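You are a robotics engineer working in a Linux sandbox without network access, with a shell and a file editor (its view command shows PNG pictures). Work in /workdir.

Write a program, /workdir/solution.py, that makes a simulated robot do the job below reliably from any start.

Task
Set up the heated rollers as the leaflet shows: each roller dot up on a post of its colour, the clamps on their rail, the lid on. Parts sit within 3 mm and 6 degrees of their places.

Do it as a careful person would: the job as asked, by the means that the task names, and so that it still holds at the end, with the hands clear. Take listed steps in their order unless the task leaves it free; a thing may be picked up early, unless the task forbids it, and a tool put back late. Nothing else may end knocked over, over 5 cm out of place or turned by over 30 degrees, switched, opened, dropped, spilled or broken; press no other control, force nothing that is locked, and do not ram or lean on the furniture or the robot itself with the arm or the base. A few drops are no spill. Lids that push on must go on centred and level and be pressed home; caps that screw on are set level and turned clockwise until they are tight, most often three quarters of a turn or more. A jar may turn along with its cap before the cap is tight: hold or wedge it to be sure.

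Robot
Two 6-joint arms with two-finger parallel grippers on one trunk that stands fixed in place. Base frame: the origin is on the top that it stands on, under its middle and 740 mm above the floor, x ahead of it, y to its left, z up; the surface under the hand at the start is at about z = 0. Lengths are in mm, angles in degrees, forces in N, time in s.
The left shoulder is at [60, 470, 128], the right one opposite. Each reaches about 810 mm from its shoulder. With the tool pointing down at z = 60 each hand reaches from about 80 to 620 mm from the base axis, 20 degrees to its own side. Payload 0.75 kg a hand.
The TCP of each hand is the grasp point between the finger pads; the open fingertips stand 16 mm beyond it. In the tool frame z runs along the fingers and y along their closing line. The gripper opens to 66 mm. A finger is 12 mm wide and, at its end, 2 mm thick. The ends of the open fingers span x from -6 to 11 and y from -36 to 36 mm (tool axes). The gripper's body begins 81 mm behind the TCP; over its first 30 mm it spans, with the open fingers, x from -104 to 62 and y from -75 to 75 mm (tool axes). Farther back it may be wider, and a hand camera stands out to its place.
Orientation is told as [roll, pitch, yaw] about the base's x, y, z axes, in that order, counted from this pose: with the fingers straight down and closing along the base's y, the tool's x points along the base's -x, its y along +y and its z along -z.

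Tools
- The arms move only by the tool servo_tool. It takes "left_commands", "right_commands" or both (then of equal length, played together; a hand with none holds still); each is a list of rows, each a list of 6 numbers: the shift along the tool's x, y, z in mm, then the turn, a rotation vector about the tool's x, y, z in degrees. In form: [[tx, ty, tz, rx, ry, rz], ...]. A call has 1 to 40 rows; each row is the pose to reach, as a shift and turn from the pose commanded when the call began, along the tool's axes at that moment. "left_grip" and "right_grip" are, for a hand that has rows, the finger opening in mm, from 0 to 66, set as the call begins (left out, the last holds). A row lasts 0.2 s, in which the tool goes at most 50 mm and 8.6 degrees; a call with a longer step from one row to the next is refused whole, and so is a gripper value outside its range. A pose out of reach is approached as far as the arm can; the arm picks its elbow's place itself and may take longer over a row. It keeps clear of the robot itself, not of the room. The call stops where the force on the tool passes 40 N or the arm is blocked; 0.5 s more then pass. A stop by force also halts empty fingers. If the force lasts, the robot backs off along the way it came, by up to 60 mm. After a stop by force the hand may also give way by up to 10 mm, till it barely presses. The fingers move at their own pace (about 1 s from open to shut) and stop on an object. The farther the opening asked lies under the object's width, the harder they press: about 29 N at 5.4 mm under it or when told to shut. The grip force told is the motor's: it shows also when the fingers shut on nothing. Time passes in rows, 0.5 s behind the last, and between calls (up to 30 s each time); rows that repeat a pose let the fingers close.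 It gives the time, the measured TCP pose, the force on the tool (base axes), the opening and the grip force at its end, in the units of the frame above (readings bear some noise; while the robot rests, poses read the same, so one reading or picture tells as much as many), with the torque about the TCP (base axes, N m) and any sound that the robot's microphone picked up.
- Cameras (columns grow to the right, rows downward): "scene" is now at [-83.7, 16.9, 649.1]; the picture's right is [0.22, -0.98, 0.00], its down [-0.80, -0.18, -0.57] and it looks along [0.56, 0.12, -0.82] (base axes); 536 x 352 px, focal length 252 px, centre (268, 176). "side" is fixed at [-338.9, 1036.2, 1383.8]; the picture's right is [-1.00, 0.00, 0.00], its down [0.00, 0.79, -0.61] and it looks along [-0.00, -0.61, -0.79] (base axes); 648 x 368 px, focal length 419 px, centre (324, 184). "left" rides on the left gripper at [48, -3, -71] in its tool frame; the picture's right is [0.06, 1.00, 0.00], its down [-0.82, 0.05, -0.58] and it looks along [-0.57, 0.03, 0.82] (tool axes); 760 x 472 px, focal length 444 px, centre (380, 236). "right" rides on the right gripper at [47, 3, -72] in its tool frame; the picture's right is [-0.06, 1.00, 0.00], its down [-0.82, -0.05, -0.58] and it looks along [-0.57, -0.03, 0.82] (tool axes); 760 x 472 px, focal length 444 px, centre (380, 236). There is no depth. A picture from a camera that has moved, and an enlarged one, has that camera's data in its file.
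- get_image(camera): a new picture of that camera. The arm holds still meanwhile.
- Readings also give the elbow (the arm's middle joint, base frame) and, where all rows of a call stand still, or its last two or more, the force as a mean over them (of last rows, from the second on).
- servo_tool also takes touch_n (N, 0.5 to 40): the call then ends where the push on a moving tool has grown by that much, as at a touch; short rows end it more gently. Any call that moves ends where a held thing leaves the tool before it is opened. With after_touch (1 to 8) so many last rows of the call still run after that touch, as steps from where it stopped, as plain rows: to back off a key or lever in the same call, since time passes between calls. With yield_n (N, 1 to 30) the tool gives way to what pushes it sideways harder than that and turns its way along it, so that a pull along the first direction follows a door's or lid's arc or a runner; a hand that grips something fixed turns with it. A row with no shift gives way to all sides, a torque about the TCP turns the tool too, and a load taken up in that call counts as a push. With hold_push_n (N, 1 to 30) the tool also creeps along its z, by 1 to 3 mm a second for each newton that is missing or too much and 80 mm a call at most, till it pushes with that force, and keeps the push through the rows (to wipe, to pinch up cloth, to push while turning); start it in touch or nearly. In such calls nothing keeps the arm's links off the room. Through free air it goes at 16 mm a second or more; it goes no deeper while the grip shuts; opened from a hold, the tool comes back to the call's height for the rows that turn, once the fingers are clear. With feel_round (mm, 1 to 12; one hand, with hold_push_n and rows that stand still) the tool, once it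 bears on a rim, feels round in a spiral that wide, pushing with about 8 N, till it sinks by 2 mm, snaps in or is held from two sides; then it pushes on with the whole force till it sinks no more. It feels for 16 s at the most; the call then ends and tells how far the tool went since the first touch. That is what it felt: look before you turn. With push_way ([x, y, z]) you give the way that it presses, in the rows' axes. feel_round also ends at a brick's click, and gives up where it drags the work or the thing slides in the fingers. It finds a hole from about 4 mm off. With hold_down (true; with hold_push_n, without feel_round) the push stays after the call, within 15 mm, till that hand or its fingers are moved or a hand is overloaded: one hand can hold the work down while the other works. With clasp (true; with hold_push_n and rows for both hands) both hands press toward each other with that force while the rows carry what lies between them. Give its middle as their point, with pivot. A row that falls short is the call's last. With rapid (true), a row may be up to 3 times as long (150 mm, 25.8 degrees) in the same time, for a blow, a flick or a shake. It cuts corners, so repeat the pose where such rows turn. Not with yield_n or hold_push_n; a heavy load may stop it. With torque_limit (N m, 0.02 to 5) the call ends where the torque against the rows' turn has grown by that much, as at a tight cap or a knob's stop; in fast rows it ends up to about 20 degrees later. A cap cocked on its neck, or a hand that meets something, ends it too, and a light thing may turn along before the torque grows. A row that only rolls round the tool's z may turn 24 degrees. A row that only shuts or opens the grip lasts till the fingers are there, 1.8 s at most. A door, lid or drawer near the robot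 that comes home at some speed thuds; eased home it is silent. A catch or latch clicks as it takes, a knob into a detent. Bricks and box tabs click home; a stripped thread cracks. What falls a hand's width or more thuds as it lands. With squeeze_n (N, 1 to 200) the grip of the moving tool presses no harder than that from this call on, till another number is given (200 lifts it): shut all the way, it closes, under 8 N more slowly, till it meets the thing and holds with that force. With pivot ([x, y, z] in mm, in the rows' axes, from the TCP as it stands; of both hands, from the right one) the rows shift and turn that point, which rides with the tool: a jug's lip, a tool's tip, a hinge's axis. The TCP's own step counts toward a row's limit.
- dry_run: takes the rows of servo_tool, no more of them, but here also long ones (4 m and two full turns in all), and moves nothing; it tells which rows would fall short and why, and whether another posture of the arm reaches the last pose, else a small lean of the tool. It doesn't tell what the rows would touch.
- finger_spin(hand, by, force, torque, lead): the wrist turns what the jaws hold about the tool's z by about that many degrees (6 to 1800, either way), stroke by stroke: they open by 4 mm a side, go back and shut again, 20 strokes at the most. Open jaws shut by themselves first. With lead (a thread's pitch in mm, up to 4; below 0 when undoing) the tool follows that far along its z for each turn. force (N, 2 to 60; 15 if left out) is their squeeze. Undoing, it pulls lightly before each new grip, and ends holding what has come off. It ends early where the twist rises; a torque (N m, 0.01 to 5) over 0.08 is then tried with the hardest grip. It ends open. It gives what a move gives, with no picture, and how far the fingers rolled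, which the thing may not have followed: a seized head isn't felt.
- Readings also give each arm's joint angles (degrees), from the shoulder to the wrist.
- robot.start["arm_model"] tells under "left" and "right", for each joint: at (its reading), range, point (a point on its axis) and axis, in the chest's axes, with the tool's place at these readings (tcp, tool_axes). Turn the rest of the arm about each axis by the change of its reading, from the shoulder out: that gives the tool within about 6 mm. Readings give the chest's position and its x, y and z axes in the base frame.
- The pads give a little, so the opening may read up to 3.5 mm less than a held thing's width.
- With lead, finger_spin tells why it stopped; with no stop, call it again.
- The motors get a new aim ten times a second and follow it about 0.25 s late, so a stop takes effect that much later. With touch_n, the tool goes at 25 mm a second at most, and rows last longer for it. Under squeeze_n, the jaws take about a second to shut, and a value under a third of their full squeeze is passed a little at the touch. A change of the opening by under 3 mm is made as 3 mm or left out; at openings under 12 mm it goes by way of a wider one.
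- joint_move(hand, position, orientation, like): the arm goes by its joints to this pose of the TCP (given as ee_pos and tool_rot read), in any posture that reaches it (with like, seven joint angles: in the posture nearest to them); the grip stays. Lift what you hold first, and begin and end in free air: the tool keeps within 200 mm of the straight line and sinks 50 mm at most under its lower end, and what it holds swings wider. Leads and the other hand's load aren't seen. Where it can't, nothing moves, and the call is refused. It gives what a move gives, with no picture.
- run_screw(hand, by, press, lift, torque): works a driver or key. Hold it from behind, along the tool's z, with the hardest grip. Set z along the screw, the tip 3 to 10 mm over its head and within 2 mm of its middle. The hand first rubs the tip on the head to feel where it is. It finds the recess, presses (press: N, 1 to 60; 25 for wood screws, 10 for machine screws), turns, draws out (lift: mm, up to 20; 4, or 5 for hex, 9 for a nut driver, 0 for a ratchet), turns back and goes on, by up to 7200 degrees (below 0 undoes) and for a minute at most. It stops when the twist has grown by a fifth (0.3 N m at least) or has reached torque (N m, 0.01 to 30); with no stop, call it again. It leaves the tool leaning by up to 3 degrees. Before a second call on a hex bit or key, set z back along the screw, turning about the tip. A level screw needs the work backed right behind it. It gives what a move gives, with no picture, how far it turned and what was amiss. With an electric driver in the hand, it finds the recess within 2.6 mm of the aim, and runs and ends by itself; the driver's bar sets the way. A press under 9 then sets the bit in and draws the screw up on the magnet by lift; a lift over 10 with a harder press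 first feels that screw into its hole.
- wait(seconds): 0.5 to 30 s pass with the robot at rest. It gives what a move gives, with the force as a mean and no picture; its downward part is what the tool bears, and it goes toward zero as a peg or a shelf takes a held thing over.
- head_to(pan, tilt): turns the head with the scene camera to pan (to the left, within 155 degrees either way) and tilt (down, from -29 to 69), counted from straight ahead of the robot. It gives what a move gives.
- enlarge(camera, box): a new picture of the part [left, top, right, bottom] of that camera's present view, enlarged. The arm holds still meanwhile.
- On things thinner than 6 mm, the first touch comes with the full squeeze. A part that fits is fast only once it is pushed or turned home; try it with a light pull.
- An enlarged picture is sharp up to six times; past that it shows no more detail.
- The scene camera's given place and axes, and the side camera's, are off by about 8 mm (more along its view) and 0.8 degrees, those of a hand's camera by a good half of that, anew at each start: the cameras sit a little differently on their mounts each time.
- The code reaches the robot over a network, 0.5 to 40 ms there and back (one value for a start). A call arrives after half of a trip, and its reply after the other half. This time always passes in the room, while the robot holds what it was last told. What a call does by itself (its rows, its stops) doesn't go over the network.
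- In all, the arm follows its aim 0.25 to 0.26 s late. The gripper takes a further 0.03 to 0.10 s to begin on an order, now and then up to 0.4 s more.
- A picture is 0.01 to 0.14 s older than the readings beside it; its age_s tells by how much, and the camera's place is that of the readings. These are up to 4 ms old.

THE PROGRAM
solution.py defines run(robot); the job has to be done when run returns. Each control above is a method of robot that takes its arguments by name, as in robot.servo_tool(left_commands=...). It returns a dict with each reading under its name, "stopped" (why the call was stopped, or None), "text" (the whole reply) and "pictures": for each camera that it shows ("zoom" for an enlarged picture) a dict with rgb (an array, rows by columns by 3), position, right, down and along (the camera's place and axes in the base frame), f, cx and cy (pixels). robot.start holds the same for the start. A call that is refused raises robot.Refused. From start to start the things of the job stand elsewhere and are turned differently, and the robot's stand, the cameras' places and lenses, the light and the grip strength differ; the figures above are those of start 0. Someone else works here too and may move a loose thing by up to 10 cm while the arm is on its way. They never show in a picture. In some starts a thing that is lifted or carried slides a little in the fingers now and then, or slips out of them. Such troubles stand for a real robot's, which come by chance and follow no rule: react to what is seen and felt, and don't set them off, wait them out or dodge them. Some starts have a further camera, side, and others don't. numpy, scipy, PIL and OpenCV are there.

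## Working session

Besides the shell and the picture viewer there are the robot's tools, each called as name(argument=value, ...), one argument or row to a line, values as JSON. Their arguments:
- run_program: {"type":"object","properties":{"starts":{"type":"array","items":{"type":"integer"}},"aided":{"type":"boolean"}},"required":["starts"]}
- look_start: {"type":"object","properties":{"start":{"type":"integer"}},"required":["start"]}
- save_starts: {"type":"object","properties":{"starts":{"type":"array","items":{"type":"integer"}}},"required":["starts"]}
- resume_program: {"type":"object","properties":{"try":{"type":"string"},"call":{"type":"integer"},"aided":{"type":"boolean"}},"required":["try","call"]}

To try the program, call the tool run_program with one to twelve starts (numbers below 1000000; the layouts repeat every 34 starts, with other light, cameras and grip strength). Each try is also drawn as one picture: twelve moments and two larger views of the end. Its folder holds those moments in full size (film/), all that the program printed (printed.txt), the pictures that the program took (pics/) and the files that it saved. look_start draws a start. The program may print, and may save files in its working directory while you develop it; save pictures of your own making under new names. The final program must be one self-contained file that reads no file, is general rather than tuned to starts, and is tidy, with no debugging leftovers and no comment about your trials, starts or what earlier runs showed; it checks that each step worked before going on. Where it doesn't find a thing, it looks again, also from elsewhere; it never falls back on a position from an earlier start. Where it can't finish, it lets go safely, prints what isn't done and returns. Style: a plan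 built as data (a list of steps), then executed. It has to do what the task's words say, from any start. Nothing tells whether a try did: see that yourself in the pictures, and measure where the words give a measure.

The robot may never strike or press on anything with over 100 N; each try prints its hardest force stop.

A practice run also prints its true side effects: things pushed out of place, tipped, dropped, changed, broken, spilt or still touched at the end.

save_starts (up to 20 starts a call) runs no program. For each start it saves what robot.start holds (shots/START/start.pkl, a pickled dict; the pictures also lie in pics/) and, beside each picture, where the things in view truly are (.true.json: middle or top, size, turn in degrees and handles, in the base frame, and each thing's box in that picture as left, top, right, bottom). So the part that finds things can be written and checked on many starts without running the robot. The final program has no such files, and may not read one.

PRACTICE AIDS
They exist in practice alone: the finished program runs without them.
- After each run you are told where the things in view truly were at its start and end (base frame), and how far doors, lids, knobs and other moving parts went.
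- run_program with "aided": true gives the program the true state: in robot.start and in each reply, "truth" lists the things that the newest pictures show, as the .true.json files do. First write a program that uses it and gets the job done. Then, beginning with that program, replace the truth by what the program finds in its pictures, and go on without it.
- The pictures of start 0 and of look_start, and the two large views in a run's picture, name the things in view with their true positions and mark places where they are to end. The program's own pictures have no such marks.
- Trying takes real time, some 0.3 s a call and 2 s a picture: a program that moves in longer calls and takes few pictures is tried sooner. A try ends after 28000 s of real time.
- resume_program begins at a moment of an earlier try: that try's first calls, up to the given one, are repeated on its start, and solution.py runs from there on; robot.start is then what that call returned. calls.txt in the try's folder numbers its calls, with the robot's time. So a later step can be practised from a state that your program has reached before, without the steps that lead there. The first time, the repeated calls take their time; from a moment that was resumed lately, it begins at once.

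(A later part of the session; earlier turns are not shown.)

```bash
cd /workdir; cat src/60_job.py
```

```text
# ---------------------------------------------------------------- the job

# How far over its place a part first meets what takes it.
ENTRY = {'clamp': RAIL_Z - DECK_Z, **{kind: POST_Z - DECK_Z for kind in ROLLER_RADIUS}}

# Points of each kind of thing that a view has to show for a good measure.
OUTPOSTS = {'clamp': corners((-15, 15), (-13, 13), (0, 30)),
            'lid': corners((-143, 143), (-73, 73), (LID_HEIGHT,)),
            **{kind: corners((-r, r), (-r, r), (0, ROLLER_HEIGHT)) for kind, r in ROLLER_RADIUS.items()}}

# How a part may have moved between the pads: a swing in degrees and a slide downward.
SLIPS = [(swing, slide) for slide in (0, 8) for swing in (0, 12, -12, 25, -25, 38, -38)] + [(0, 16)]

# The lid's way into its seat: one corner dips beside the deck, the end wall and then the long wall slide up
# against the deck, and the far walls come down.  Rows are x, y, z in the seat's frame, then roll and pitch.
LID_WAY = np.array([(5, 5, 22, -2.3, 1.1), (5, 5, 6.5, -2.3, 1.1), (-4, 5, 6, -2.3, 1.1), (-2, 5, 2.5, -2.6, 0),
                    (-1, -4, 2.5, -2.6, 0), (0, -2, -2.5, 0, 0)])

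TRIES = 7


class Job:
    def __init__(self, robot):
        self.world = World(robot)
        self.planner = Planner(self.world)

    def travel(self, arm, goal):
        """Take a hand to a pose through free air, with the other hand out of the way."""
        for other in self.world.arms:
            if other is not arm:
                self.park(other)
        arm.follow(self.planner.path(arm, goal), 0.7 if arm.held else 1.)

    def park(self, arm):
        goal = tool_pose((320, arm.side * 460, 280), 0)
        if np.linalg.norm(arm.miss(goal)) > 45:
            arm.follow(self.planner.path(arm, goal), 0.7 if arm.held else 1.)

    def hover(self, arm, tool, height):
        """Bring a hand that is nearby down from above to that height over a pose."""
        path = self.planner.path(arm, shifted(tool, np.clip(arm.miss(tool)[2], max(height, 50), LIFT) * UP))
        arm.glide(*arm.tool(path[4::4]), shifted(tool, height * UP))

    def survey(self):
        for arm in self.world.arms:
            self.park(arm)
        self.world.survey()

    def calibrate(self, arm):
        """Learn an arm's errors from unlike views of the heater and, if they are on its side, the loose rollers.

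        The first views are steep, as the posts are easily mixed up in a flat one.
        """
        world = self.world

        def look_at(points):
            def rating(tools):
                likeness = sum(np.exp(-(np.linalg.norm(turn_of(inv(view) @ tools), axis=1) / DEG / 35) ** 2)
                               for view in arm.views + tried)
                slant = angle_between(apply(tools, arm.mount[:3, 3]) - points.mean(0), UP)
                return (3 * likeness + (np.maximum(slant - 30, 0) / 10 / (1 + len(arm.views))) ** 2
                        - 0.5 * np.minimum(self.planner.sight(arm, tools, points), 11))

            tried.append(self.planner.vantage(arm, points.mean(0), (200, 240, 280), rating))
            self.travel(arm, tried[-1])
            world.look(arm)

        tried = []
        while not arm.calibrated():
            if len(tried) > len(arm.views) + 2:
                arm.forget()
                world.belief.loosen('heater', (4, 4, 2))
                raise Trouble(f'the {arm.name} camera does not make out the heater')
            look_at(world.points(True))
        loose = world.points(False)
        if tried and len(loose) >= 4 and arm.side * loose[:, 1].mean() > 0:
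            look_at(loose)

    def look_from(self, point, distances, rating):
        """Look at a point with the nearer hand's camera, from the pose that rates best."""
        arm = min(self.world.arms, key=lambda arm: np.linalg.norm(point - arm.chain.shoulder))
        self.calibrate(arm)
        self.travel(arm, self.planner.vantage(arm, point, distances, partial(rating, arm)))
        return self.world.look(arm)

    def search(self, kind):
        """Look for a part that the survey doesn't show: to the sides, then down on the heater and round it."""
        world = self.world

        def from_above(arm, tools):
            return angle_between(tools[:, :3, :3] @ arm.mount[:3, 2], -UP) / 8

        for side in (-1, 1):
            view, _ = world.scene(corners((0, 540), (side * 150, side * 650), (0,)), side * 45)
            world.take_stock(view, find_dots(view))
            if world.loose(kind):
                return
        for x, y in ((0, 0), (0, 110), (0, -110), (170, 0), (-170, 0)):
            view, _, marks = self.look_from(apply(world.heater(), (x, y, 40)), (240, 280, 320), from_above)
            world.take_stock(view, marks)
            if world.missing(kind) <= 0:
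                return
        raise Trouble(f'no loose {kind} part is to be seen')

    def inspect(self, thing):
        """Look at an end of a roller that doesn't stand dot up, to tell which end has the dot."""
        world = self.world
        middle, axis = apply(thing.T, MIDDLES[thing.kind]), thing.T[:3, 2]

        def rating(arm, tools):
            slant = angle_between(axis, apply(tools, arm.mount[:3, 3]) - middle)
            return (np.maximum(np.minimum(slant, 180 - slant) - 40, 0) / 8) ** 2

        view, _, _ = self.look_from(middle, (160, 200), rating)
        world.refine(thing, view)
        if thing.T[:3, 2] @ (view.camera[:3, 3] - middle) < 0:
            thing.T = thing.T @ END_OVER_END
        dot = view.project(apply(thing.T, ROLLER_HEIGHT * UP))
        if not any(np.linalg.norm(mark.pixel - dot) < 5 * view.scale(middle) for mark in find_dots(view)):
            thing.T = thing.T @ END_OVER_END
        thing.sure = True

    def show(self, arm, thing, tool, opening):
        """Go to where the hand's camera shows a thing whole, as near to a working pose as may be."""
        dotted = thing in self.world.belief
        points = apply(self.world.where(thing), circle(6, ROLLER_HEIGHT, 4) if dotted else OUTPOSTS[thing.kind])

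        def hidden(tools):
            return 1 - self.planner.sight(arm, tools, points, opening) / len(points)

        def rating(tools):
            return 30 * hidden(tools) + np.linalg.norm(turn_of(inv(tool) @ tools), axis=1) / DEG / 25

        goal = self.planner.viewpoint(arm, tool, points, len(points), opening)
        if hidden(goal[None])[0] > 0.2:
            distances = (290, 330, 370) if thing.kind == 'lid' else (170, 210)
            goal = self.planner.vantage(arm, points.mean(0), distances, rating)
        self.travel(arm, goal)
        arm.open(opening)

    def approach(self, arm, thing, grasp, tool):
        """Go to where the hand's camera shows a loose thing, and measure it there."""
        world = self.world
        self.calibrate(arm)
        self.show(arm, thing, tool, grasp.wide_opening())
        dotted = thing in world.belief
        if dotted:
            world.belief.loosen(thing, (3, 3, 0))
        view, found, marks = world.look(arm)
        if not dotted:
            thing.place = next((bay for bay in BAYS if thing.kind == 'clamp' and not world.filled(bay)
                                and np.linalg.norm((world.seat(bay) - thing.T)[:3, 3]) < 20
                                and world.sits_in(bay, view)), None)
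            if not thing.place:
                world.refine(thing, view)
        elif thing not in found:
            world.remove(thing)
        world.add_standing(view, marks)
        if thing not in world.things and world.missing(thing.kind) > 0:
            raise Trouble(f'a {thing.kind} roller is not where it was')

    def pick(self, place):
        """Choose a part for that place, and look at it until the view suits the grasp; then take it."""
        world, kind = self.world, place[0]
        thing, looks = None, []
        for _ in range(6):
            if world.filled(place):
                return
            things = world.loose(kind)
            if thing in things:
                things = [thing]
            else:
                things, looks = [thing for thing in things if thing.sure] or things[:1], []
            if not things:
                self.search(kind)
            elif not things[0].sure:
                thing = things[0]
                self.inspect(thing)
            else:
                thing, arm, grasp, tool = self.planner.choose_pick(place, things, looks)
                if looks and looks[-1][0] is arm and resemble(tool, looks[-1][1]):
                    return self.take(arm, thing, grasp, tool)
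                self.approach(arm, thing, grasp, tool)
                looks.append((arm, tool))
        raise Trouble(f'the views of a {kind} part disagree')

    def take(self, arm, thing, grasp, tool):
        world, kind = self.world, thing.kind
        arm.open(grasp.wide_opening())
        height = 28 if kind in ROLLER_RADIUS else 18
        self.hover(arm, tool, height)
        arm.settle(shifted(tool, height * UP), 2, 8)
        if cover(world.view(arm), kind, world.where(thing), world.shapes(thing)) < LEAST_COVER:
            raise Trouble(f'a {kind} part has gone from before the fingers')
        arm.glide(tool, pace=0.3, bold=0.75, free=False)
        arm.settle(tool, 2, 1.5 if kind == 'clamp' else 2.5, tries=2)
        if np.abs(arm.miss(tool)).max() > 6:
            raise Trouble(f'the fingers do not get down round a {kind} part')
        arm.grip(0)
        if not grasp.least_opening() < arm.opening < grasp.width + 3:
            raise Trouble(f'the fingers have not shut on a {kind} part')
        off = inv(tool) @ arm.tool()
        G = grasp.G @ pose(off[:3, 3] * (1, 0, 1), ry(turn_of(off)[1]))
        arm.held = Held(kind, replace(grasp, G=G), arm.tool())
        world.remove(thing)
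        arm.glide(shifted(arm.tool(), lift(kind, arm.tool() @ inv(G))))

    def measure_held(self, arm):
        """Measure how the part sits in the fingers; tell how many of the heater's landmarks showed beside it."""
        world, kind, grasp = self.world, arm.held.kind, arm.held.grasp
        view, found, _ = world.look(arm)
        tool = view.camera @ inv(arm.camera(world.belief[arm.name])) @ arm.tool()
        world.hide_behind(view, kind, tool @ inv(grasp.G))
        across = unit(tool[:3, 1] * (1, 1, 0))
        frame = pose(apply(tool, 10 * UP), np.c_[np.cross(across, UP), across, UP])
        local = inv(frame) @ tool @ inv(grasp.G)
        fits = [fit_shape(view, kind, frame @ pose(-slide * UP, ry(swing * DEG)) @ local, frame,
                          (4, 1.5, 5, 1, 6, 1), (20, 10, 5, 3)) for swing, slide in SLIPS]
        T, agree = max(fits, key=lambda fit: fit[1] * (1.2 if fit is fits[0] else 1))
        if agree < 30 or cover(view, kind, T) < LEAST_COVER:
            raise Trouble(f'the {kind} part is not seen in the hand')
        grasp.G = inv(T) @ tool
        return len(set(found) & set(world.landmarks(True)))

    def put(self, arm, place):
        """Put the held part in its place, or on the table on its way there."""
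        world, kind = self.world, arm.held.kind
        home, tool = self.planner.choose_put(arm, place)
        goal = tool @ inv(arm.held.grasp.G)
        local = inv(world.heater()) @ goal
        self.travel(arm, self.planner.viewpoint(arm, tool, world.points(True), 5 if home else np.inf))
        if not self.measure_held(arm) and home and arm.held.tries == 1:
            raise Trouble('the heater does not show where it was')
        if home:
            goal = self.insert(arm, local)
        else:
            self.set_down(arm, goal)
        self.let_go(arm)
        thing = world.add(kind, goal, place if home else None)
        arm.glide(shifted(arm.tool(), 50 * UP))
        if home:
            self.show(arm, thing, tool, arm.opening)
            self.confirm(arm, thing)

    def measure_lid(self, arm):
        """See with the scene camera where along its bar the lid hangs in the fingers."""
        grasp = arm.held.grasp
        T = arm.tool() @ inv(grasp.G)
        view = self.world.scene(apply(T, OUTPOSTS['lid']))[0].crop(apply(T, MIDDLES['lid']), 230, 320)
        view.black_out(True)
        bar = T @ pose(BAR_Z * UP)
        seen, agree = fit_shape(view, 'lid', T, bar, (15, 2, 2, 0.1, 3, 0.5), (24, 12, 6, 3))
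        slide = apply(inv(T) @ seen, BAR_Z * UP)[0]
        if agree < 30 or abs(slide) > 15:
            raise Trouble('the lid does not hang as it should')
        if abs(slide) > 4:
            grasp.G = pose((-slide, 0, 0)) @ grasp.G

    def put_lid(self, arm, place):
        """Put the lid on, or on the table on its way there; if a gap shows under it, take it up again."""
        world, held = self.world, arm.held
        self.measure_lid(arm)
        home, tool = self.planner.choose_put(arm, place)
        if not home:
            return self.put_aside(arm, tool)
        self.travel(arm, shifted(tool, lift('lid', world.seat(place))))
        self.work_lid_home(arm, world.seat(place), tool)
        self.let_go(arm)
        thing, tool = world.add('lid', world.seat(place), place), arm.tool()
        arm.glide(shifted(tool, 50 * UP))
        if any(self.lid_gapes(arm, axis) for axis in (0, 1)):
            thing.place = None
            self.take(arm, thing, held.grasp, tool)
            arm.held.origin = held.origin
            raise Trouble('the lid does not sit on the heater')

    def work_lid_home(self, arm, seat, tool):
        """Lower the lid over the rollers and feel it into its seat, by one end or else by the other."""
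        for end in (1, -1):
            way = [seat @ nudge(np.eye(4), np.r_[row * (end, 1, 1, 1, end), 0]) @ inv(seat) @ tool for row in LID_WAY]
            for height in (55, 30, 0) if end == 1 else (0,):
                arm.glide(shifted(way[0], height * UP))
                if arm.miss(way[0])[2] > height + 9:
                    raise Trouble('the lid does not go over the rollers')
            arm.settle(way[0], 1.5, 4)
            arm.glide(*way[1:], pace=0.1, bold=0.75, free=False)
            if arm.miss(tool)[2] > 2:
                arm.lower(arm.miss(tool)[2] + 1)
            arm.relax()
            if arm.miss(tool)[2] < 3.5:
                return
        if arm.miss(tool)[2] > 10:
            raise Trouble('the lid does not go down into its seat')

    def lid_gapes(self, arm, axis):
        """Look at the heater's near end or side: where the lid isn't down, the deck shows under its rim."""
        heater = self.world.heater()
        outward = np.sign(apply(inv(heater), arm.chain.shoulder)[axis]) * np.eye(3)[axis]
        along = np.linspace(-0.9, 0.9, 30)[:, None] * np.eye(3)[1 - axis] * HEATER_HALF[1 - axis]
        joint = apply(heater, outward * (HEATER_HALF[axis] - 2) + along + LEDGE_Z * UP)

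        def rating(tools):
            slant = angle_between(apply(tools, arm.mount[:3, 3]) - joint.mean(0), heater[:3, :3] @ outward + 0.8 * UP)
            return (slant / 12) ** 2 - self.planner.sight(arm, tools, joint) / 3

        self.travel(arm, self.planner.vantage(arm, joint.mean(0), (170, 210, 250), rating))
        return gapes(self.world.view(arm), joint)

    def put_aside(self, arm, tool):
        """Set the held part down on the table with the tool at that pose."""
        kind, goal = arm.held.kind, tool @ inv(arm.held.grasp.G)
        self.travel(arm, shifted(tool, lift(kind, goal)))
        self.hover(arm, tool, 16)
        self.touch_down(arm, goal)
        self.let_go(arm)
        self.world.add(kind, goal)
        arm.glide(shifted(arm.tool(), LIFT * UP))

    def let_go(self, arm):
        grasp, arm.held = arm.held.grasp, None
        arm.grip(grasp.wide_opening())

    def touch_down(self, arm, goal):
        """Lower the held part to a pose, as far as it goes; tell how much is left."""
        for _ in range(2):
            arm.lower(arm.load_height(goal) + 0.5)
            if arm.load_height(goal) < 2.5:
                break
        return arm.load_height(goal)

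    def set_down(self, arm, goal):
        self.hover(arm, goal @ arm.held.grasp.G, 16)
        if self.touch_down(arm, goal) > 6:
            raise Trouble(f'the {arm.held.kind} part does not go down')

    def insert(self, arm, local):
        """Lower the held part into its place, given in the heater's frame, and give that place in the base frame."""
        world, grasp, entry = self.world, arm.held.grasp, ENTRY[arm.held.kind]
        for _ in range(4):
            self.hover(arm, world.heater() @ local @ grasp.G, entry + 13)
            self.measure_held(arm)
            goal = world.heater() @ local
            tool = goal @ grasp.G
            if angle_between(tool[:3, 2], arm.tool()[:3, 2]) > 12:
                raise Trouble(f'the {arm.held.kind} part has turned in the fingers')
            over, foot = shifted(tool, (entry + 10) * UP), inv(grasp.G)[:3, 3]
            arm.settle(over, 0.9, 5, foot, 4)
            if np.linalg.norm(arm.miss(over, foot)[:2]) > 3.5:
                continue
            arm.glide(shifted(tool, (entry - 12) * UP), pace=0.3, bold=0.75, free=False)
            if arm.load_height(goal) > entry - 6 or self.touch_down(arm, goal) > 3.5:
                arm.feel()
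            if arm.load_height(goal) < 5:
                return goal
            arm.glide(shifted(arm.tool(), (entry + 40 - arm.load_height(goal)) * UP))
        raise Trouble(f'the {arm.held.kind} part does not go in')

    def confirm(self, arm, thing):
        """See that a part which has been let go sits in its place; if not, it counts as loose again."""
        world = self.world
        view, found, _ = world.look(arm)
        if thing.kind not in ROLLER_RADIUS:
            if not world.sits_in(thing.place, view):
                thing.place = None
        elif thing not in found or np.linalg.norm((world.where(thing) - world.seat(thing.place))[:3, 3]) > 3:
            world.remove(thing)
            raise Trouble(f'a {thing.kind} roller does not sit on its post')

    def back_off(self, patience):
        """Lift the hands clear; put back the lid, or any part that has had that many tries."""
        for arm in self.world.arms:
            if arm.shut and not arm.held:
                arm.grip(arm.opening + 2 * GAP)
            lowest = apply(arm.tool(), self.planner.balls(arm)[:, :3])[:, 2].min()
            if lowest < CLEAR_Z - 10:
                arm.glide(shifted(arm.tool(), min(CLEAR_Z - lowest, 100) * UP), free=False)
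            if arm.held and (arm.held.tries >= patience or arm.held.kind == 'lid'):
                self.put_aside(arm, arm.held.origin)

    def attempt(self, action):
        """Do something, backing off, looking anew and trying again after any trouble; tell whether it worked."""
        for again in range(TRIES):
            try:
                if again:
                    self.back_off(2)
                    self.survey()
                action()
                return True
            except (Trouble, ValueError, cv2.error) as trouble:
                print(f'Trouble: {trouble}')
                self.planner.blame()
        return False

    def fill(self, place):
        """Bring a part to a place, setting it down on the way as often as that takes."""
        for _ in range(11):
            if self.world.filled(place):
                return
            holder = next((arm for arm in self.world.arms if arm.held), None)
            if holder:
                holder.held.tries += 1
                (self.put_lid if place[0] == 'lid' else self.put)(holder, place)
            else:
                self.pick(place)
        raise Trouble(f'a {place[0]} part gets no nearer to its place')

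    def withdraw(self):
        """Leave the hands empty and clear of the work."""
        for _ in range(TRIES):
            try:
                self.back_off(0)
                for arm in self.world.arms:
                    self.park(arm)
                return
            except Trouble as trouble:
                print(f'Trouble: {trouble}')


PLAN = ([('survey',)] + [('fill', post) for post in POSTS]
        + [('survey',)] + [('fill', bay) for bay in BAYS]
        + [('survey',), ('fill', PLACES[-1])])


def run(robot):
    job = Job(robot)
    for name, *arguments in PLAN:
        if not job.attempt(partial(getattr(job, name), *arguments)):
            break
    job.withdraw()
    undone = [place[0] for place in PLACES if not job.world.filled(place)]
    print(f'Not in place: {", ".join(undone)}.' if undone else 'The rollers, the clamps and the lid are in place.')
```

```bash
cd /workdir; cat src/50_plan.py
```

```text
# ---------------------------------------------------------------- grasps, routes and viewpoints

LIFT = 80.
CLEAR_Z = 135.  # above all that stands on the table or the heater
ELBOW_ROOM = 68.
RELAY_COST = 7.
GAP = 6.  # between an open finger and the thing
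ON_ONE_LEG = grounded('clamp', ry(25 * DEG))  # a clamp that is let go like this settles upright

# The gripper behind its fingers as balls: x, y, z in the tool frame and the radius.
BODY = np.array([(x, y, -98, 22) for x in (-10, 10) for y in (-58, -20, 20, 58)]
                + [(54, 0, -80, 15), (-80, -8, -120, 31), (-80, 8, -120, 31), (-40, 0, -120, 31),
                   (0, 0, -150, 42), (0, 0, -200, 52)], float)

# Ways round obstacles, the cheapest first: cost, how far ahead, to the arm's own side and up, and the share of the
# way spent getting there.
DETOURS = sorted((abs(ahead) / 30 + abs(aside) / 15 + up / 40 + wait, ahead, aside, up, wait)
                 for ahead in (-120, -80, -40, 0, 40, 80) for aside in (-50, 0, 50, 100)
                 for up in (0, 25, 50, 90, 140) for wait in (0, 0.15))


@dataclass
class Grasp:
    """A way to hold a thing: the tool's pose in the thing's frame, the width between the pads, and a rating."""
    G: np.ndarray
    width: float
    cost: float = 0.
    gap: float = GAP

    def least_opening(self):
        return max(self.width - 6, 1)

    def wide_opening(self):
        return self.width + 2 * self.gap


@dataclass
class Held:
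    """A part in a hand, which took it with the tool at origin; tries counts the attempts to put it somewhere."""
    kind: str
    grasp: Grasp
    origin: np.ndarray
    tries: int = 0


def grasps(kind):
    def grasp(height, yaw, lean, width, cost=0., pad=10., frame=np.eye(4)):
        return Grasp(frame @ tool_pose(height * UP, yaw * DEG, lean * DEG) @ pose((-2.8, 0, -pad)), width,
                     cost + (lean / 35) ** 2, 2 * GAP if kind == 'lid' else GAP)

    if kind == 'lid':
        return [grasp(BAR_Z, 0, lean, 2 * BAR_HALF[1], pad=7.) for lean in range(-25, 56, 5)]
    if kind == 'clamp':
        by_fin = [grasp(29 + 5 * abs(np.sin(lean * DEG)), 90, lean, 3., pad=16.5) for lean in range(-70, 71, 10)]
        by_ends = [grasp(1, 0, 0, 26., 4., frame=pose(MIDDLES[kind], ry(roll * DEG))) for roll in range(-120, 121, 20)]
        by_legs = [grasp(0, 90, 0, 2 * ARCH_RADIUS, 4., frame=pose(8 * UP, rx(roll * DEG)))
                   for roll in (-130, -110, -90, 90, 110, 130)]
        return by_fin + by_ends + by_legs
    width = 2 * ROLLER_RADIUS[kind]
    return ([grasp(ROLLER_HEIGHT - depth, 0, lean, width, (depth - 13) / 10, frame=end)
             for end in (np.eye(4), END_OVER_END) for depth in (13, 26)
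             for lean in (-60, -45, -30, -15, 0, 10, 20, 30, 40, 50, 60, 70)]
            + [grasp(ROLLER_HEIGHT - 16, 0, lean, width, pad - 12, pad) for lean in (-60, -45) for pad in (15, 18, 21)])


def lift(kind, poses):
    """The shift by which a part at these poses is raised to be carried; the wide lid goes over all else."""
    return np.where(kind == 'lid', CLEAR_Z - poses[..., 2, 3:], LIFT) * UP


def alike_turns(kind):
    """The turns that leave a thing as it was."""
    return pose(R=rz(np.arange(0, 360, 15 if kind in ROLLER_RADIUS else 180) * DEG))


def hand_balls(opening):
    fingers = np.concatenate([finger_shape(opening, side) for side in (1, -1)])
    return np.r_[np.c_[fingers, np.zeros(len(fingers))], BODY]


def load_points(held):
    """Points all over a held thing, in the tool frame."""
    box = np.concatenate(SHAPES[held.kind])
    low, high = box.min(0), box.max(0)
    points = corners(*[np.linspace(a, b, int((b - a) / 22) + 2) for a, b in zip(low[:2], high[:2])], (0, high[2] / 2))
    return apply(inv(held.grasp.G), points)


def clearance(tools, balls, solids):
    """For each tool pose, the least distance from the balls that ride on the tool to the solids."""
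    points = apply(tools, balls[:, :3]).astype(np.float32)
    least = np.full(len(tools), 60.)
    reach = np.linalg.norm(balls[:, :3], axis=1).max() + 60
    for T, half, radius in solids:
        back = inv(T).astype(np.float32)
        near = np.flatnonzero((np.abs(apply(back, tools[:, :3, 3])) < np.add(half, reach)).all(1))
        core = np.float32([half[0] - radius, half[1] - radius, half[2]])
        out = np.abs(points[near] @ back[:3, :3].T + back[:3, 3]) - core
        side = np.hypot(np.maximum(out[..., 0], 0), np.maximum(out[..., 1], 0)) - radius
        side += np.minimum(np.maximum(out[..., 0], out[..., 1]), 0)
        gap = np.hypot(np.maximum(side, 0), np.maximum(out[..., 2], 0)) + np.minimum(np.maximum(side, out[..., 2]), 0)
        least[near] = np.minimum(least[near], (gap - balls[:, 3]).min(1, initial=60))
    return least


def overhang(arm, q):
    """How far the elbow swings out beyond what is safe beside the table, where a wall may stand."""
    waist, tilt = q[..., 0], q[..., 1]
    return arm.side * UPPER_ARM * np.sin(tilt) * np.sin(waist) + 25 * np.cos(waist) - ELBOW_ROOM


def strain(arm, tools):
    """How awkward these tool poses are for an arm; infinite where it can't take them."""
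    q = arm.joints(tools) / DEG
    waist, _, fold, roll, pitch, spin = np.moveaxis(q, -1, 0)
    margin = np.minimum(q - arm.limits[:, 0] / DEG, arm.limits[:, 1] / DEG - q).min(-1)
    possible = ((margin > 4) & (fold > 32) & (pitch > 14) & (np.abs(roll) < 120) & (np.abs(waist) < 125)
                & (overhang(arm, q * DEG) < 0))
    cost = ((np.maximum(55 - fold, 0) / 20) ** 2 + (np.maximum(14 - margin, 0) / 10) ** 2
            + (np.maximum(30 - pitch, 0) / 15) ** 2 + (roll / 70) ** 2 + (spin / 130) ** 2)
    return np.where(possible, cost, np.inf)


def crowding(cost, tools, balls, solids, wanted, least):
    """The cost of tool poses, raised where their clearance is under the wanted one, infinite under the least."""
    possible = np.isfinite(cost)
    room = clearance(tools[possible], balls, solids)
    cost = cost.copy()
    cost[possible] += np.where(room < least, np.inf, 5 * (np.maximum(wanted - room, 0) / (wanted - least)) ** 2)
    return cost


def resemble(tools, tool, within=25):
    return ((np.linalg.norm(tools[..., :3, 3] - tool[:3, 3], axis=-1) < within)
            & ((tools[..., :3, :3] * tool[:3, :3]).sum((-1, -2)) > 1 + 2 * np.cos(24 * DEG)))


class Planner:
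    """Chooses which hand takes which part how, by way of the table where no one grasp suits both ends."""

    def __init__(self, world):
        self.world, self.latest, self.failures = world, {}, []

    def blame(self):
        """Shun the poses last chosen to pick, to put and to look, as something has gone wrong."""
        self.failures += self.latest.values()
        self.latest = {}

    def distrust(self, tools, within):
        return sum(3 * resemble(tools, failed, within) for failed in self.failures)

    def holds(self, arm, kind, poses, grasp, solids, looks=()):
        """For things at these poses, the least cost of a grasp and the tool's pose for it."""
        tools = poses[:, None] @ alike_turns(kind) @ grasp.G
        roll = np.arcsin(np.abs(tools[..., 2, 1]).clip(0, 1)) / DEG
        body_z = (apply(tools, BODY[:, :3])[..., 2] - BODY[:, 3]).min(-1)
        steep = (tools[..., 2, 2] < -0.3) & (roll < 32) & (body_z > TRAY_RIM_Z)
        cost = np.full(tools.shape[:2], np.inf)
        if steep.any():
            raised = shifted(tools, lift(kind, poses)[:, None])
            cost[steep] = (strain(arm, tools[steep]) + strain(arm, raised[steep]) / 3
                           + (roll[steep] / 10) ** 2 + 4 * (1 + tools[steep][:, 2, 2]))
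            seated = poses[:, 2, 3, None] > DECK_Z - 1
            cost += seated * (np.maximum(angle_between(tools[..., :3, 2], -UP) - 25, 0) / 7) ** 2
            cost += self.distrust(tools, 25)
            if looks:
                cost += 3 * len(looks) * ~(resemble(tools, looks[-1][1]) & (arm is looks[-1][0]))
            balls = hand_balls(grasp.wide_opening())
            cost = crowding(cost, tools, balls, solids, 7., -1.5)
            near = np.linalg.norm(tools[..., :2, 3] - arm.chain.shoulder[:2], axis=-1) < 240
            cost[near] = crowding(cost[near], arm.chain.forward(arm.joints(tools[near])), balls, arm.keep_out, 5., 0.5)
        return cost.min(1), tools[np.arange(len(poses)), cost.argmin(1)]

    def stops(self, kind, solids):
        """Poses on bare spots of the table that are clear of everything, spread out."""
        turns = pose(R=rz(np.arange(0, 360, 30) * DEG))
        if kind == 'lid':
            spots = corners(np.arange(150, 400, 30), np.arange(60, 400, 30), [0])
            poses = pose(spots[:, None], rz(np.arange(0, 180, 15) * DEG)).reshape(-1, 4, 4)
            area = corners(*[np.linspace(-half, half, int(half / 12)) for half in LID_HALF], [40])
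            return poses[clearance(poses, np.pad(area, ((0, 0), (0, 1))), solids) > 25]
        spots = np.array(self.world.spots).reshape(-1, 3)
        spots = spots[clearance(pose(spots + 55 * UP), np.array([[0, 0, 0, 0], [0, 0, -5., 0]]), solids) > 44]
        chosen = []
        for spot in sorted(spots, key=lambda spot: abs(spot[1]) + abs(spot[0] - 200) / 3):
            if len(chosen) < 12 and all(np.linalg.norm(spot - other) > 45 for other in chosen):
                chosen.append(spot)
        upright, *others = rests(kind)
        if kind == 'clamp':
            ways = np.concatenate([turns[:6] @ upright] + [turns @ T for T in (*others, ON_ONE_LEG)])
        else:
            ways = np.r_[[upright], turns @ others[0]]
        return np.array([shifted(ways, spot) for spot in chosen]).reshape(-1, 4, 4)

    def routes(self, place, solids, relays):
        """Where a part may be put next, and the cost that remains from each of those poses to the place."""
        kind = place[0]
        goals = self.world.seat(place)[None]
        if not relays:
            return goals, np.zeros(1), self.table(kind, goals, solids)
        goals = np.r_[goals, self.stops(kind, solids)]
        table = self.table(kind, goals, solids)
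        carry = np.linalg.norm((goals - goals[0])[:, :3, 3], axis=1) / 80 if kind == 'lid' else 0
        extra = RELAY_COST + 3 * (goals[:, 2, 2] < 0.95) + carry
        remaining = np.r_[0, np.full(len(goals) - 1, np.inf)]
        for _ in range(4):
            onward = (table + remaining).min(1, keepdims=True)
            remaining[1:] = ((table + onward).min(0) + extra)[1:]
        return goals, remaining, table

    def ways(self, kind):
        return [(arm, grasp) for arm in self.world.arms for grasp in grasps(kind)]

    def table(self, kind, poses, solids):
        """The cost of holding a part at each of these poses, with a row for each way to hold it."""
        return np.array([self.holds(arm, kind, poses, grasp, solids)[0] + grasp.cost / 2
                         for arm, grasp in self.ways(kind)])

    def choose_pick(self, place, things, looks=()):
        """The thing, arm, grasp and tool pose with which the way to the place begins.

        looks are the (arm, tool pose) for which the thing has been looked at; ways unlike the last cost more.
        """
        kind = place[0]
        ways = self.ways(kind)
        starts, tools = np.zeros((len(things), len(ways))), {}
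        for i, thing in enumerate(things):
            solids = self.world.solids(thing)
            for k, (arm, grasp) in enumerate(ways):
                (cost,), (tools[i, k],) = self.holds(arm, kind, self.world.where(thing)[None], grasp, solids, looks)
                starts[i, k] = cost + grasp.cost / 2
        for relays in (False, True):
            _, remaining, table = self.routes(place, self.world.solids(things[0] if len(things) == 1 else None), relays)
            total = starts + (table + remaining).min(1)
            if total.min() < RELAY_COST + 3:
                break
        if not np.isfinite(total.min()):
            raise Trouble(f'no way is free from a {kind} part to its place')
        i, k = np.unravel_index(total.argmin(), total.shape)
        self.latest['pick'] = tools[i, k]
        return things[i], *ways[k], tools[i, k]

    def choose_put(self, arm, place):
        """Whether the held part goes to its place next, and the tool's pose where it does go."""
        solids = self.world.solids()
        for relays in (False, True):
            goals, remaining, _ = self.routes(place, solids, relays)
            cost, tools = self.holds(arm, place[0], goals, arm.held.grasp, solids)
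            total = cost + remaining
            if total.min() < RELAY_COST + 2:
                break
        if not np.isfinite(total.min()):
            raise Trouble(f'no way is free for the {place[0]} part in the hand')
        self.latest['put'] = tools[total.argmin()]
        return total.argmin() == 0, self.latest['put']

    def balls(self, arm, opening=None):
        balls = hand_balls(arm.opening if opening is None else opening)
        return np.r_[balls, np.pad(load_points(arm.held), ((0, 0), (0, 1)))] if arm.held else balls

    def sight(self, arm, tools, points, opening=None):
        """For each tool pose, how many of the points its camera would show."""
        fingers = [finger_shape(arm.opening if opening is None else opening, side) for side in (1, -1)]
        hidden = arm.lens.silhouette(fingers, np.eye(4), 18)
        if arm.held:
            hidden |= arm.lens.silhouette(SHAPES[arm.held.kind], inv(arm.held.grasp.G), 12)
        pixels = arm.lens.project(apply(inv(tools), points))
        column, row = np.moveaxis(np.clip(pixels, 0, arm.lens.size - 1).astype(int), -1, 0)
        return (arm.lens.shows(pixels, 42) & (hidden[row, column] == 0)).sum(-1)

    def viewpoint(self, arm, tool, points, needed, opening=None):
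        """A pose near a working pose that shows so many of the points."""
        offsets = corners((-70, -35, 0, 25, 50, 80, 115), (-35, 0, 35), (50, 65, 80, 100, 125, 150))
        toward_camera = unit(np.cross(tool[:3, 1], -UP))
        tools = shifted(tool, offsets @ np.array([toward_camera, np.cross(UP, toward_camera), UP]))
        cost = (strain(arm, tools) + np.linalg.norm(offsets * (1.2, 2, 1), axis=1) / 40
                + 12 * (1 - np.minimum(self.sight(arm, tools, points, opening) / needed, 1)) ** 1.5)
        balls, solids = self.balls(arm, opening), self.world.solids()
        cost = crowding(cost, tools, balls, solids, 22., 8.)
        if not np.isfinite(cost.min()):
            raise Trouble('there is no room to look at the work')
        return tools[cost.argmin()]

    def vantage(self, arm, point, distances, rating):
        """A pose from which the camera looks at a point; rating adds its own cost to each candidate."""
        yaw, lean, distance = corners(np.arange(0, 360, 15) * DEG, np.arange(-30, 61, 10) * DEG, distances).T
        tools = tool_pose(np.zeros((len(yaw), 3)), yaw, lean)
        ahead = arm.mount[:3, 3] + distance[:, None] * [-np.sin(18 * DEG), 0, np.cos(18 * DEG)]
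        tools = shifted(tools, point - (tools[:, :3, :3] @ ahead[..., None])[..., 0])
        cost = strain(arm, tools) + rating(tools) + self.distrust(tools, 100)
        cost = crowding(cost, tools, self.balls(arm), self.world.solids(), 55., 35.)
        if not np.isfinite(cost.min()):
            raise Trouble('there is no room to look from')
        self.latest['look'] = tools[cost.argmin()]
        return self.latest['look']

    def path(self, arm, goal):
        """A joint path to a tool pose, bent as far as needed to keep clear; the lid stays level."""
        part = np.linspace(0, 1, 41)[:, None]
        swell = np.minimum(np.minimum(part, 1 - part) / 0.2, 1)
        balls, solids = self.balls(arm), self.world.solids()
        with_lid = arm.held and arm.held.kind == 'lid'
        start, end = arm.q, arm.joints(goal)
        best, best_cost = None, 25. if with_lid else np.inf
        for cost, ahead, aside, up, wait in DETOURS:
            if cost > best_cost:
                break
            path = start + np.clip((part - wait) / (1 - 2 * wait), 0, 1) * (end - start)
            tools = shifted(arm.tool(path), swell * (ahead, arm.side * aside, up))
            if with_lid:
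                R = arm.held.grasp.G[:3, :3]
                level = rz(heading(tools[:, :3, :3] @ R[0])) @ R
                tools = pose(tools[:, :3, 3] + HAND * (level - tools[:, :3, :3])[..., 2], level)
                tools[:, 2, 3] = goal[2, 3] + up * swell[:, 0]
                path[1:] = arm.joints(tools[1:])
            else:
                path[:, :3] = arm.joints(tools)[:, :3]
            tools = arm.tool(path)
            room = clearance(tools, balls, solids)
            from_ends = np.linalg.norm(tools[:, None, :3, 3] - tools[[0, -1], :3, 3], axis=-1)
            wanted = np.minimum((room[[0, -1]] - 2 + from_ends / 6).min(1), 28)
            past_limits = np.maximum(arm.limits[:, 0] - path, path - arm.limits[:, 1]).max() / DEG + 2
            cost += sum(max(excess, 0) for excess in ((wanted - room).max(), 3 * (overhang(arm, path).max() - 4),
                                                      20 * past_limits, 20 * (24 - path[:, 2].min() / DEG)))
            if cost < best_cost:
                best, best_cost = path, cost
        if best is None:
            raise Trouble('no way is free for the lid')
        return best
```

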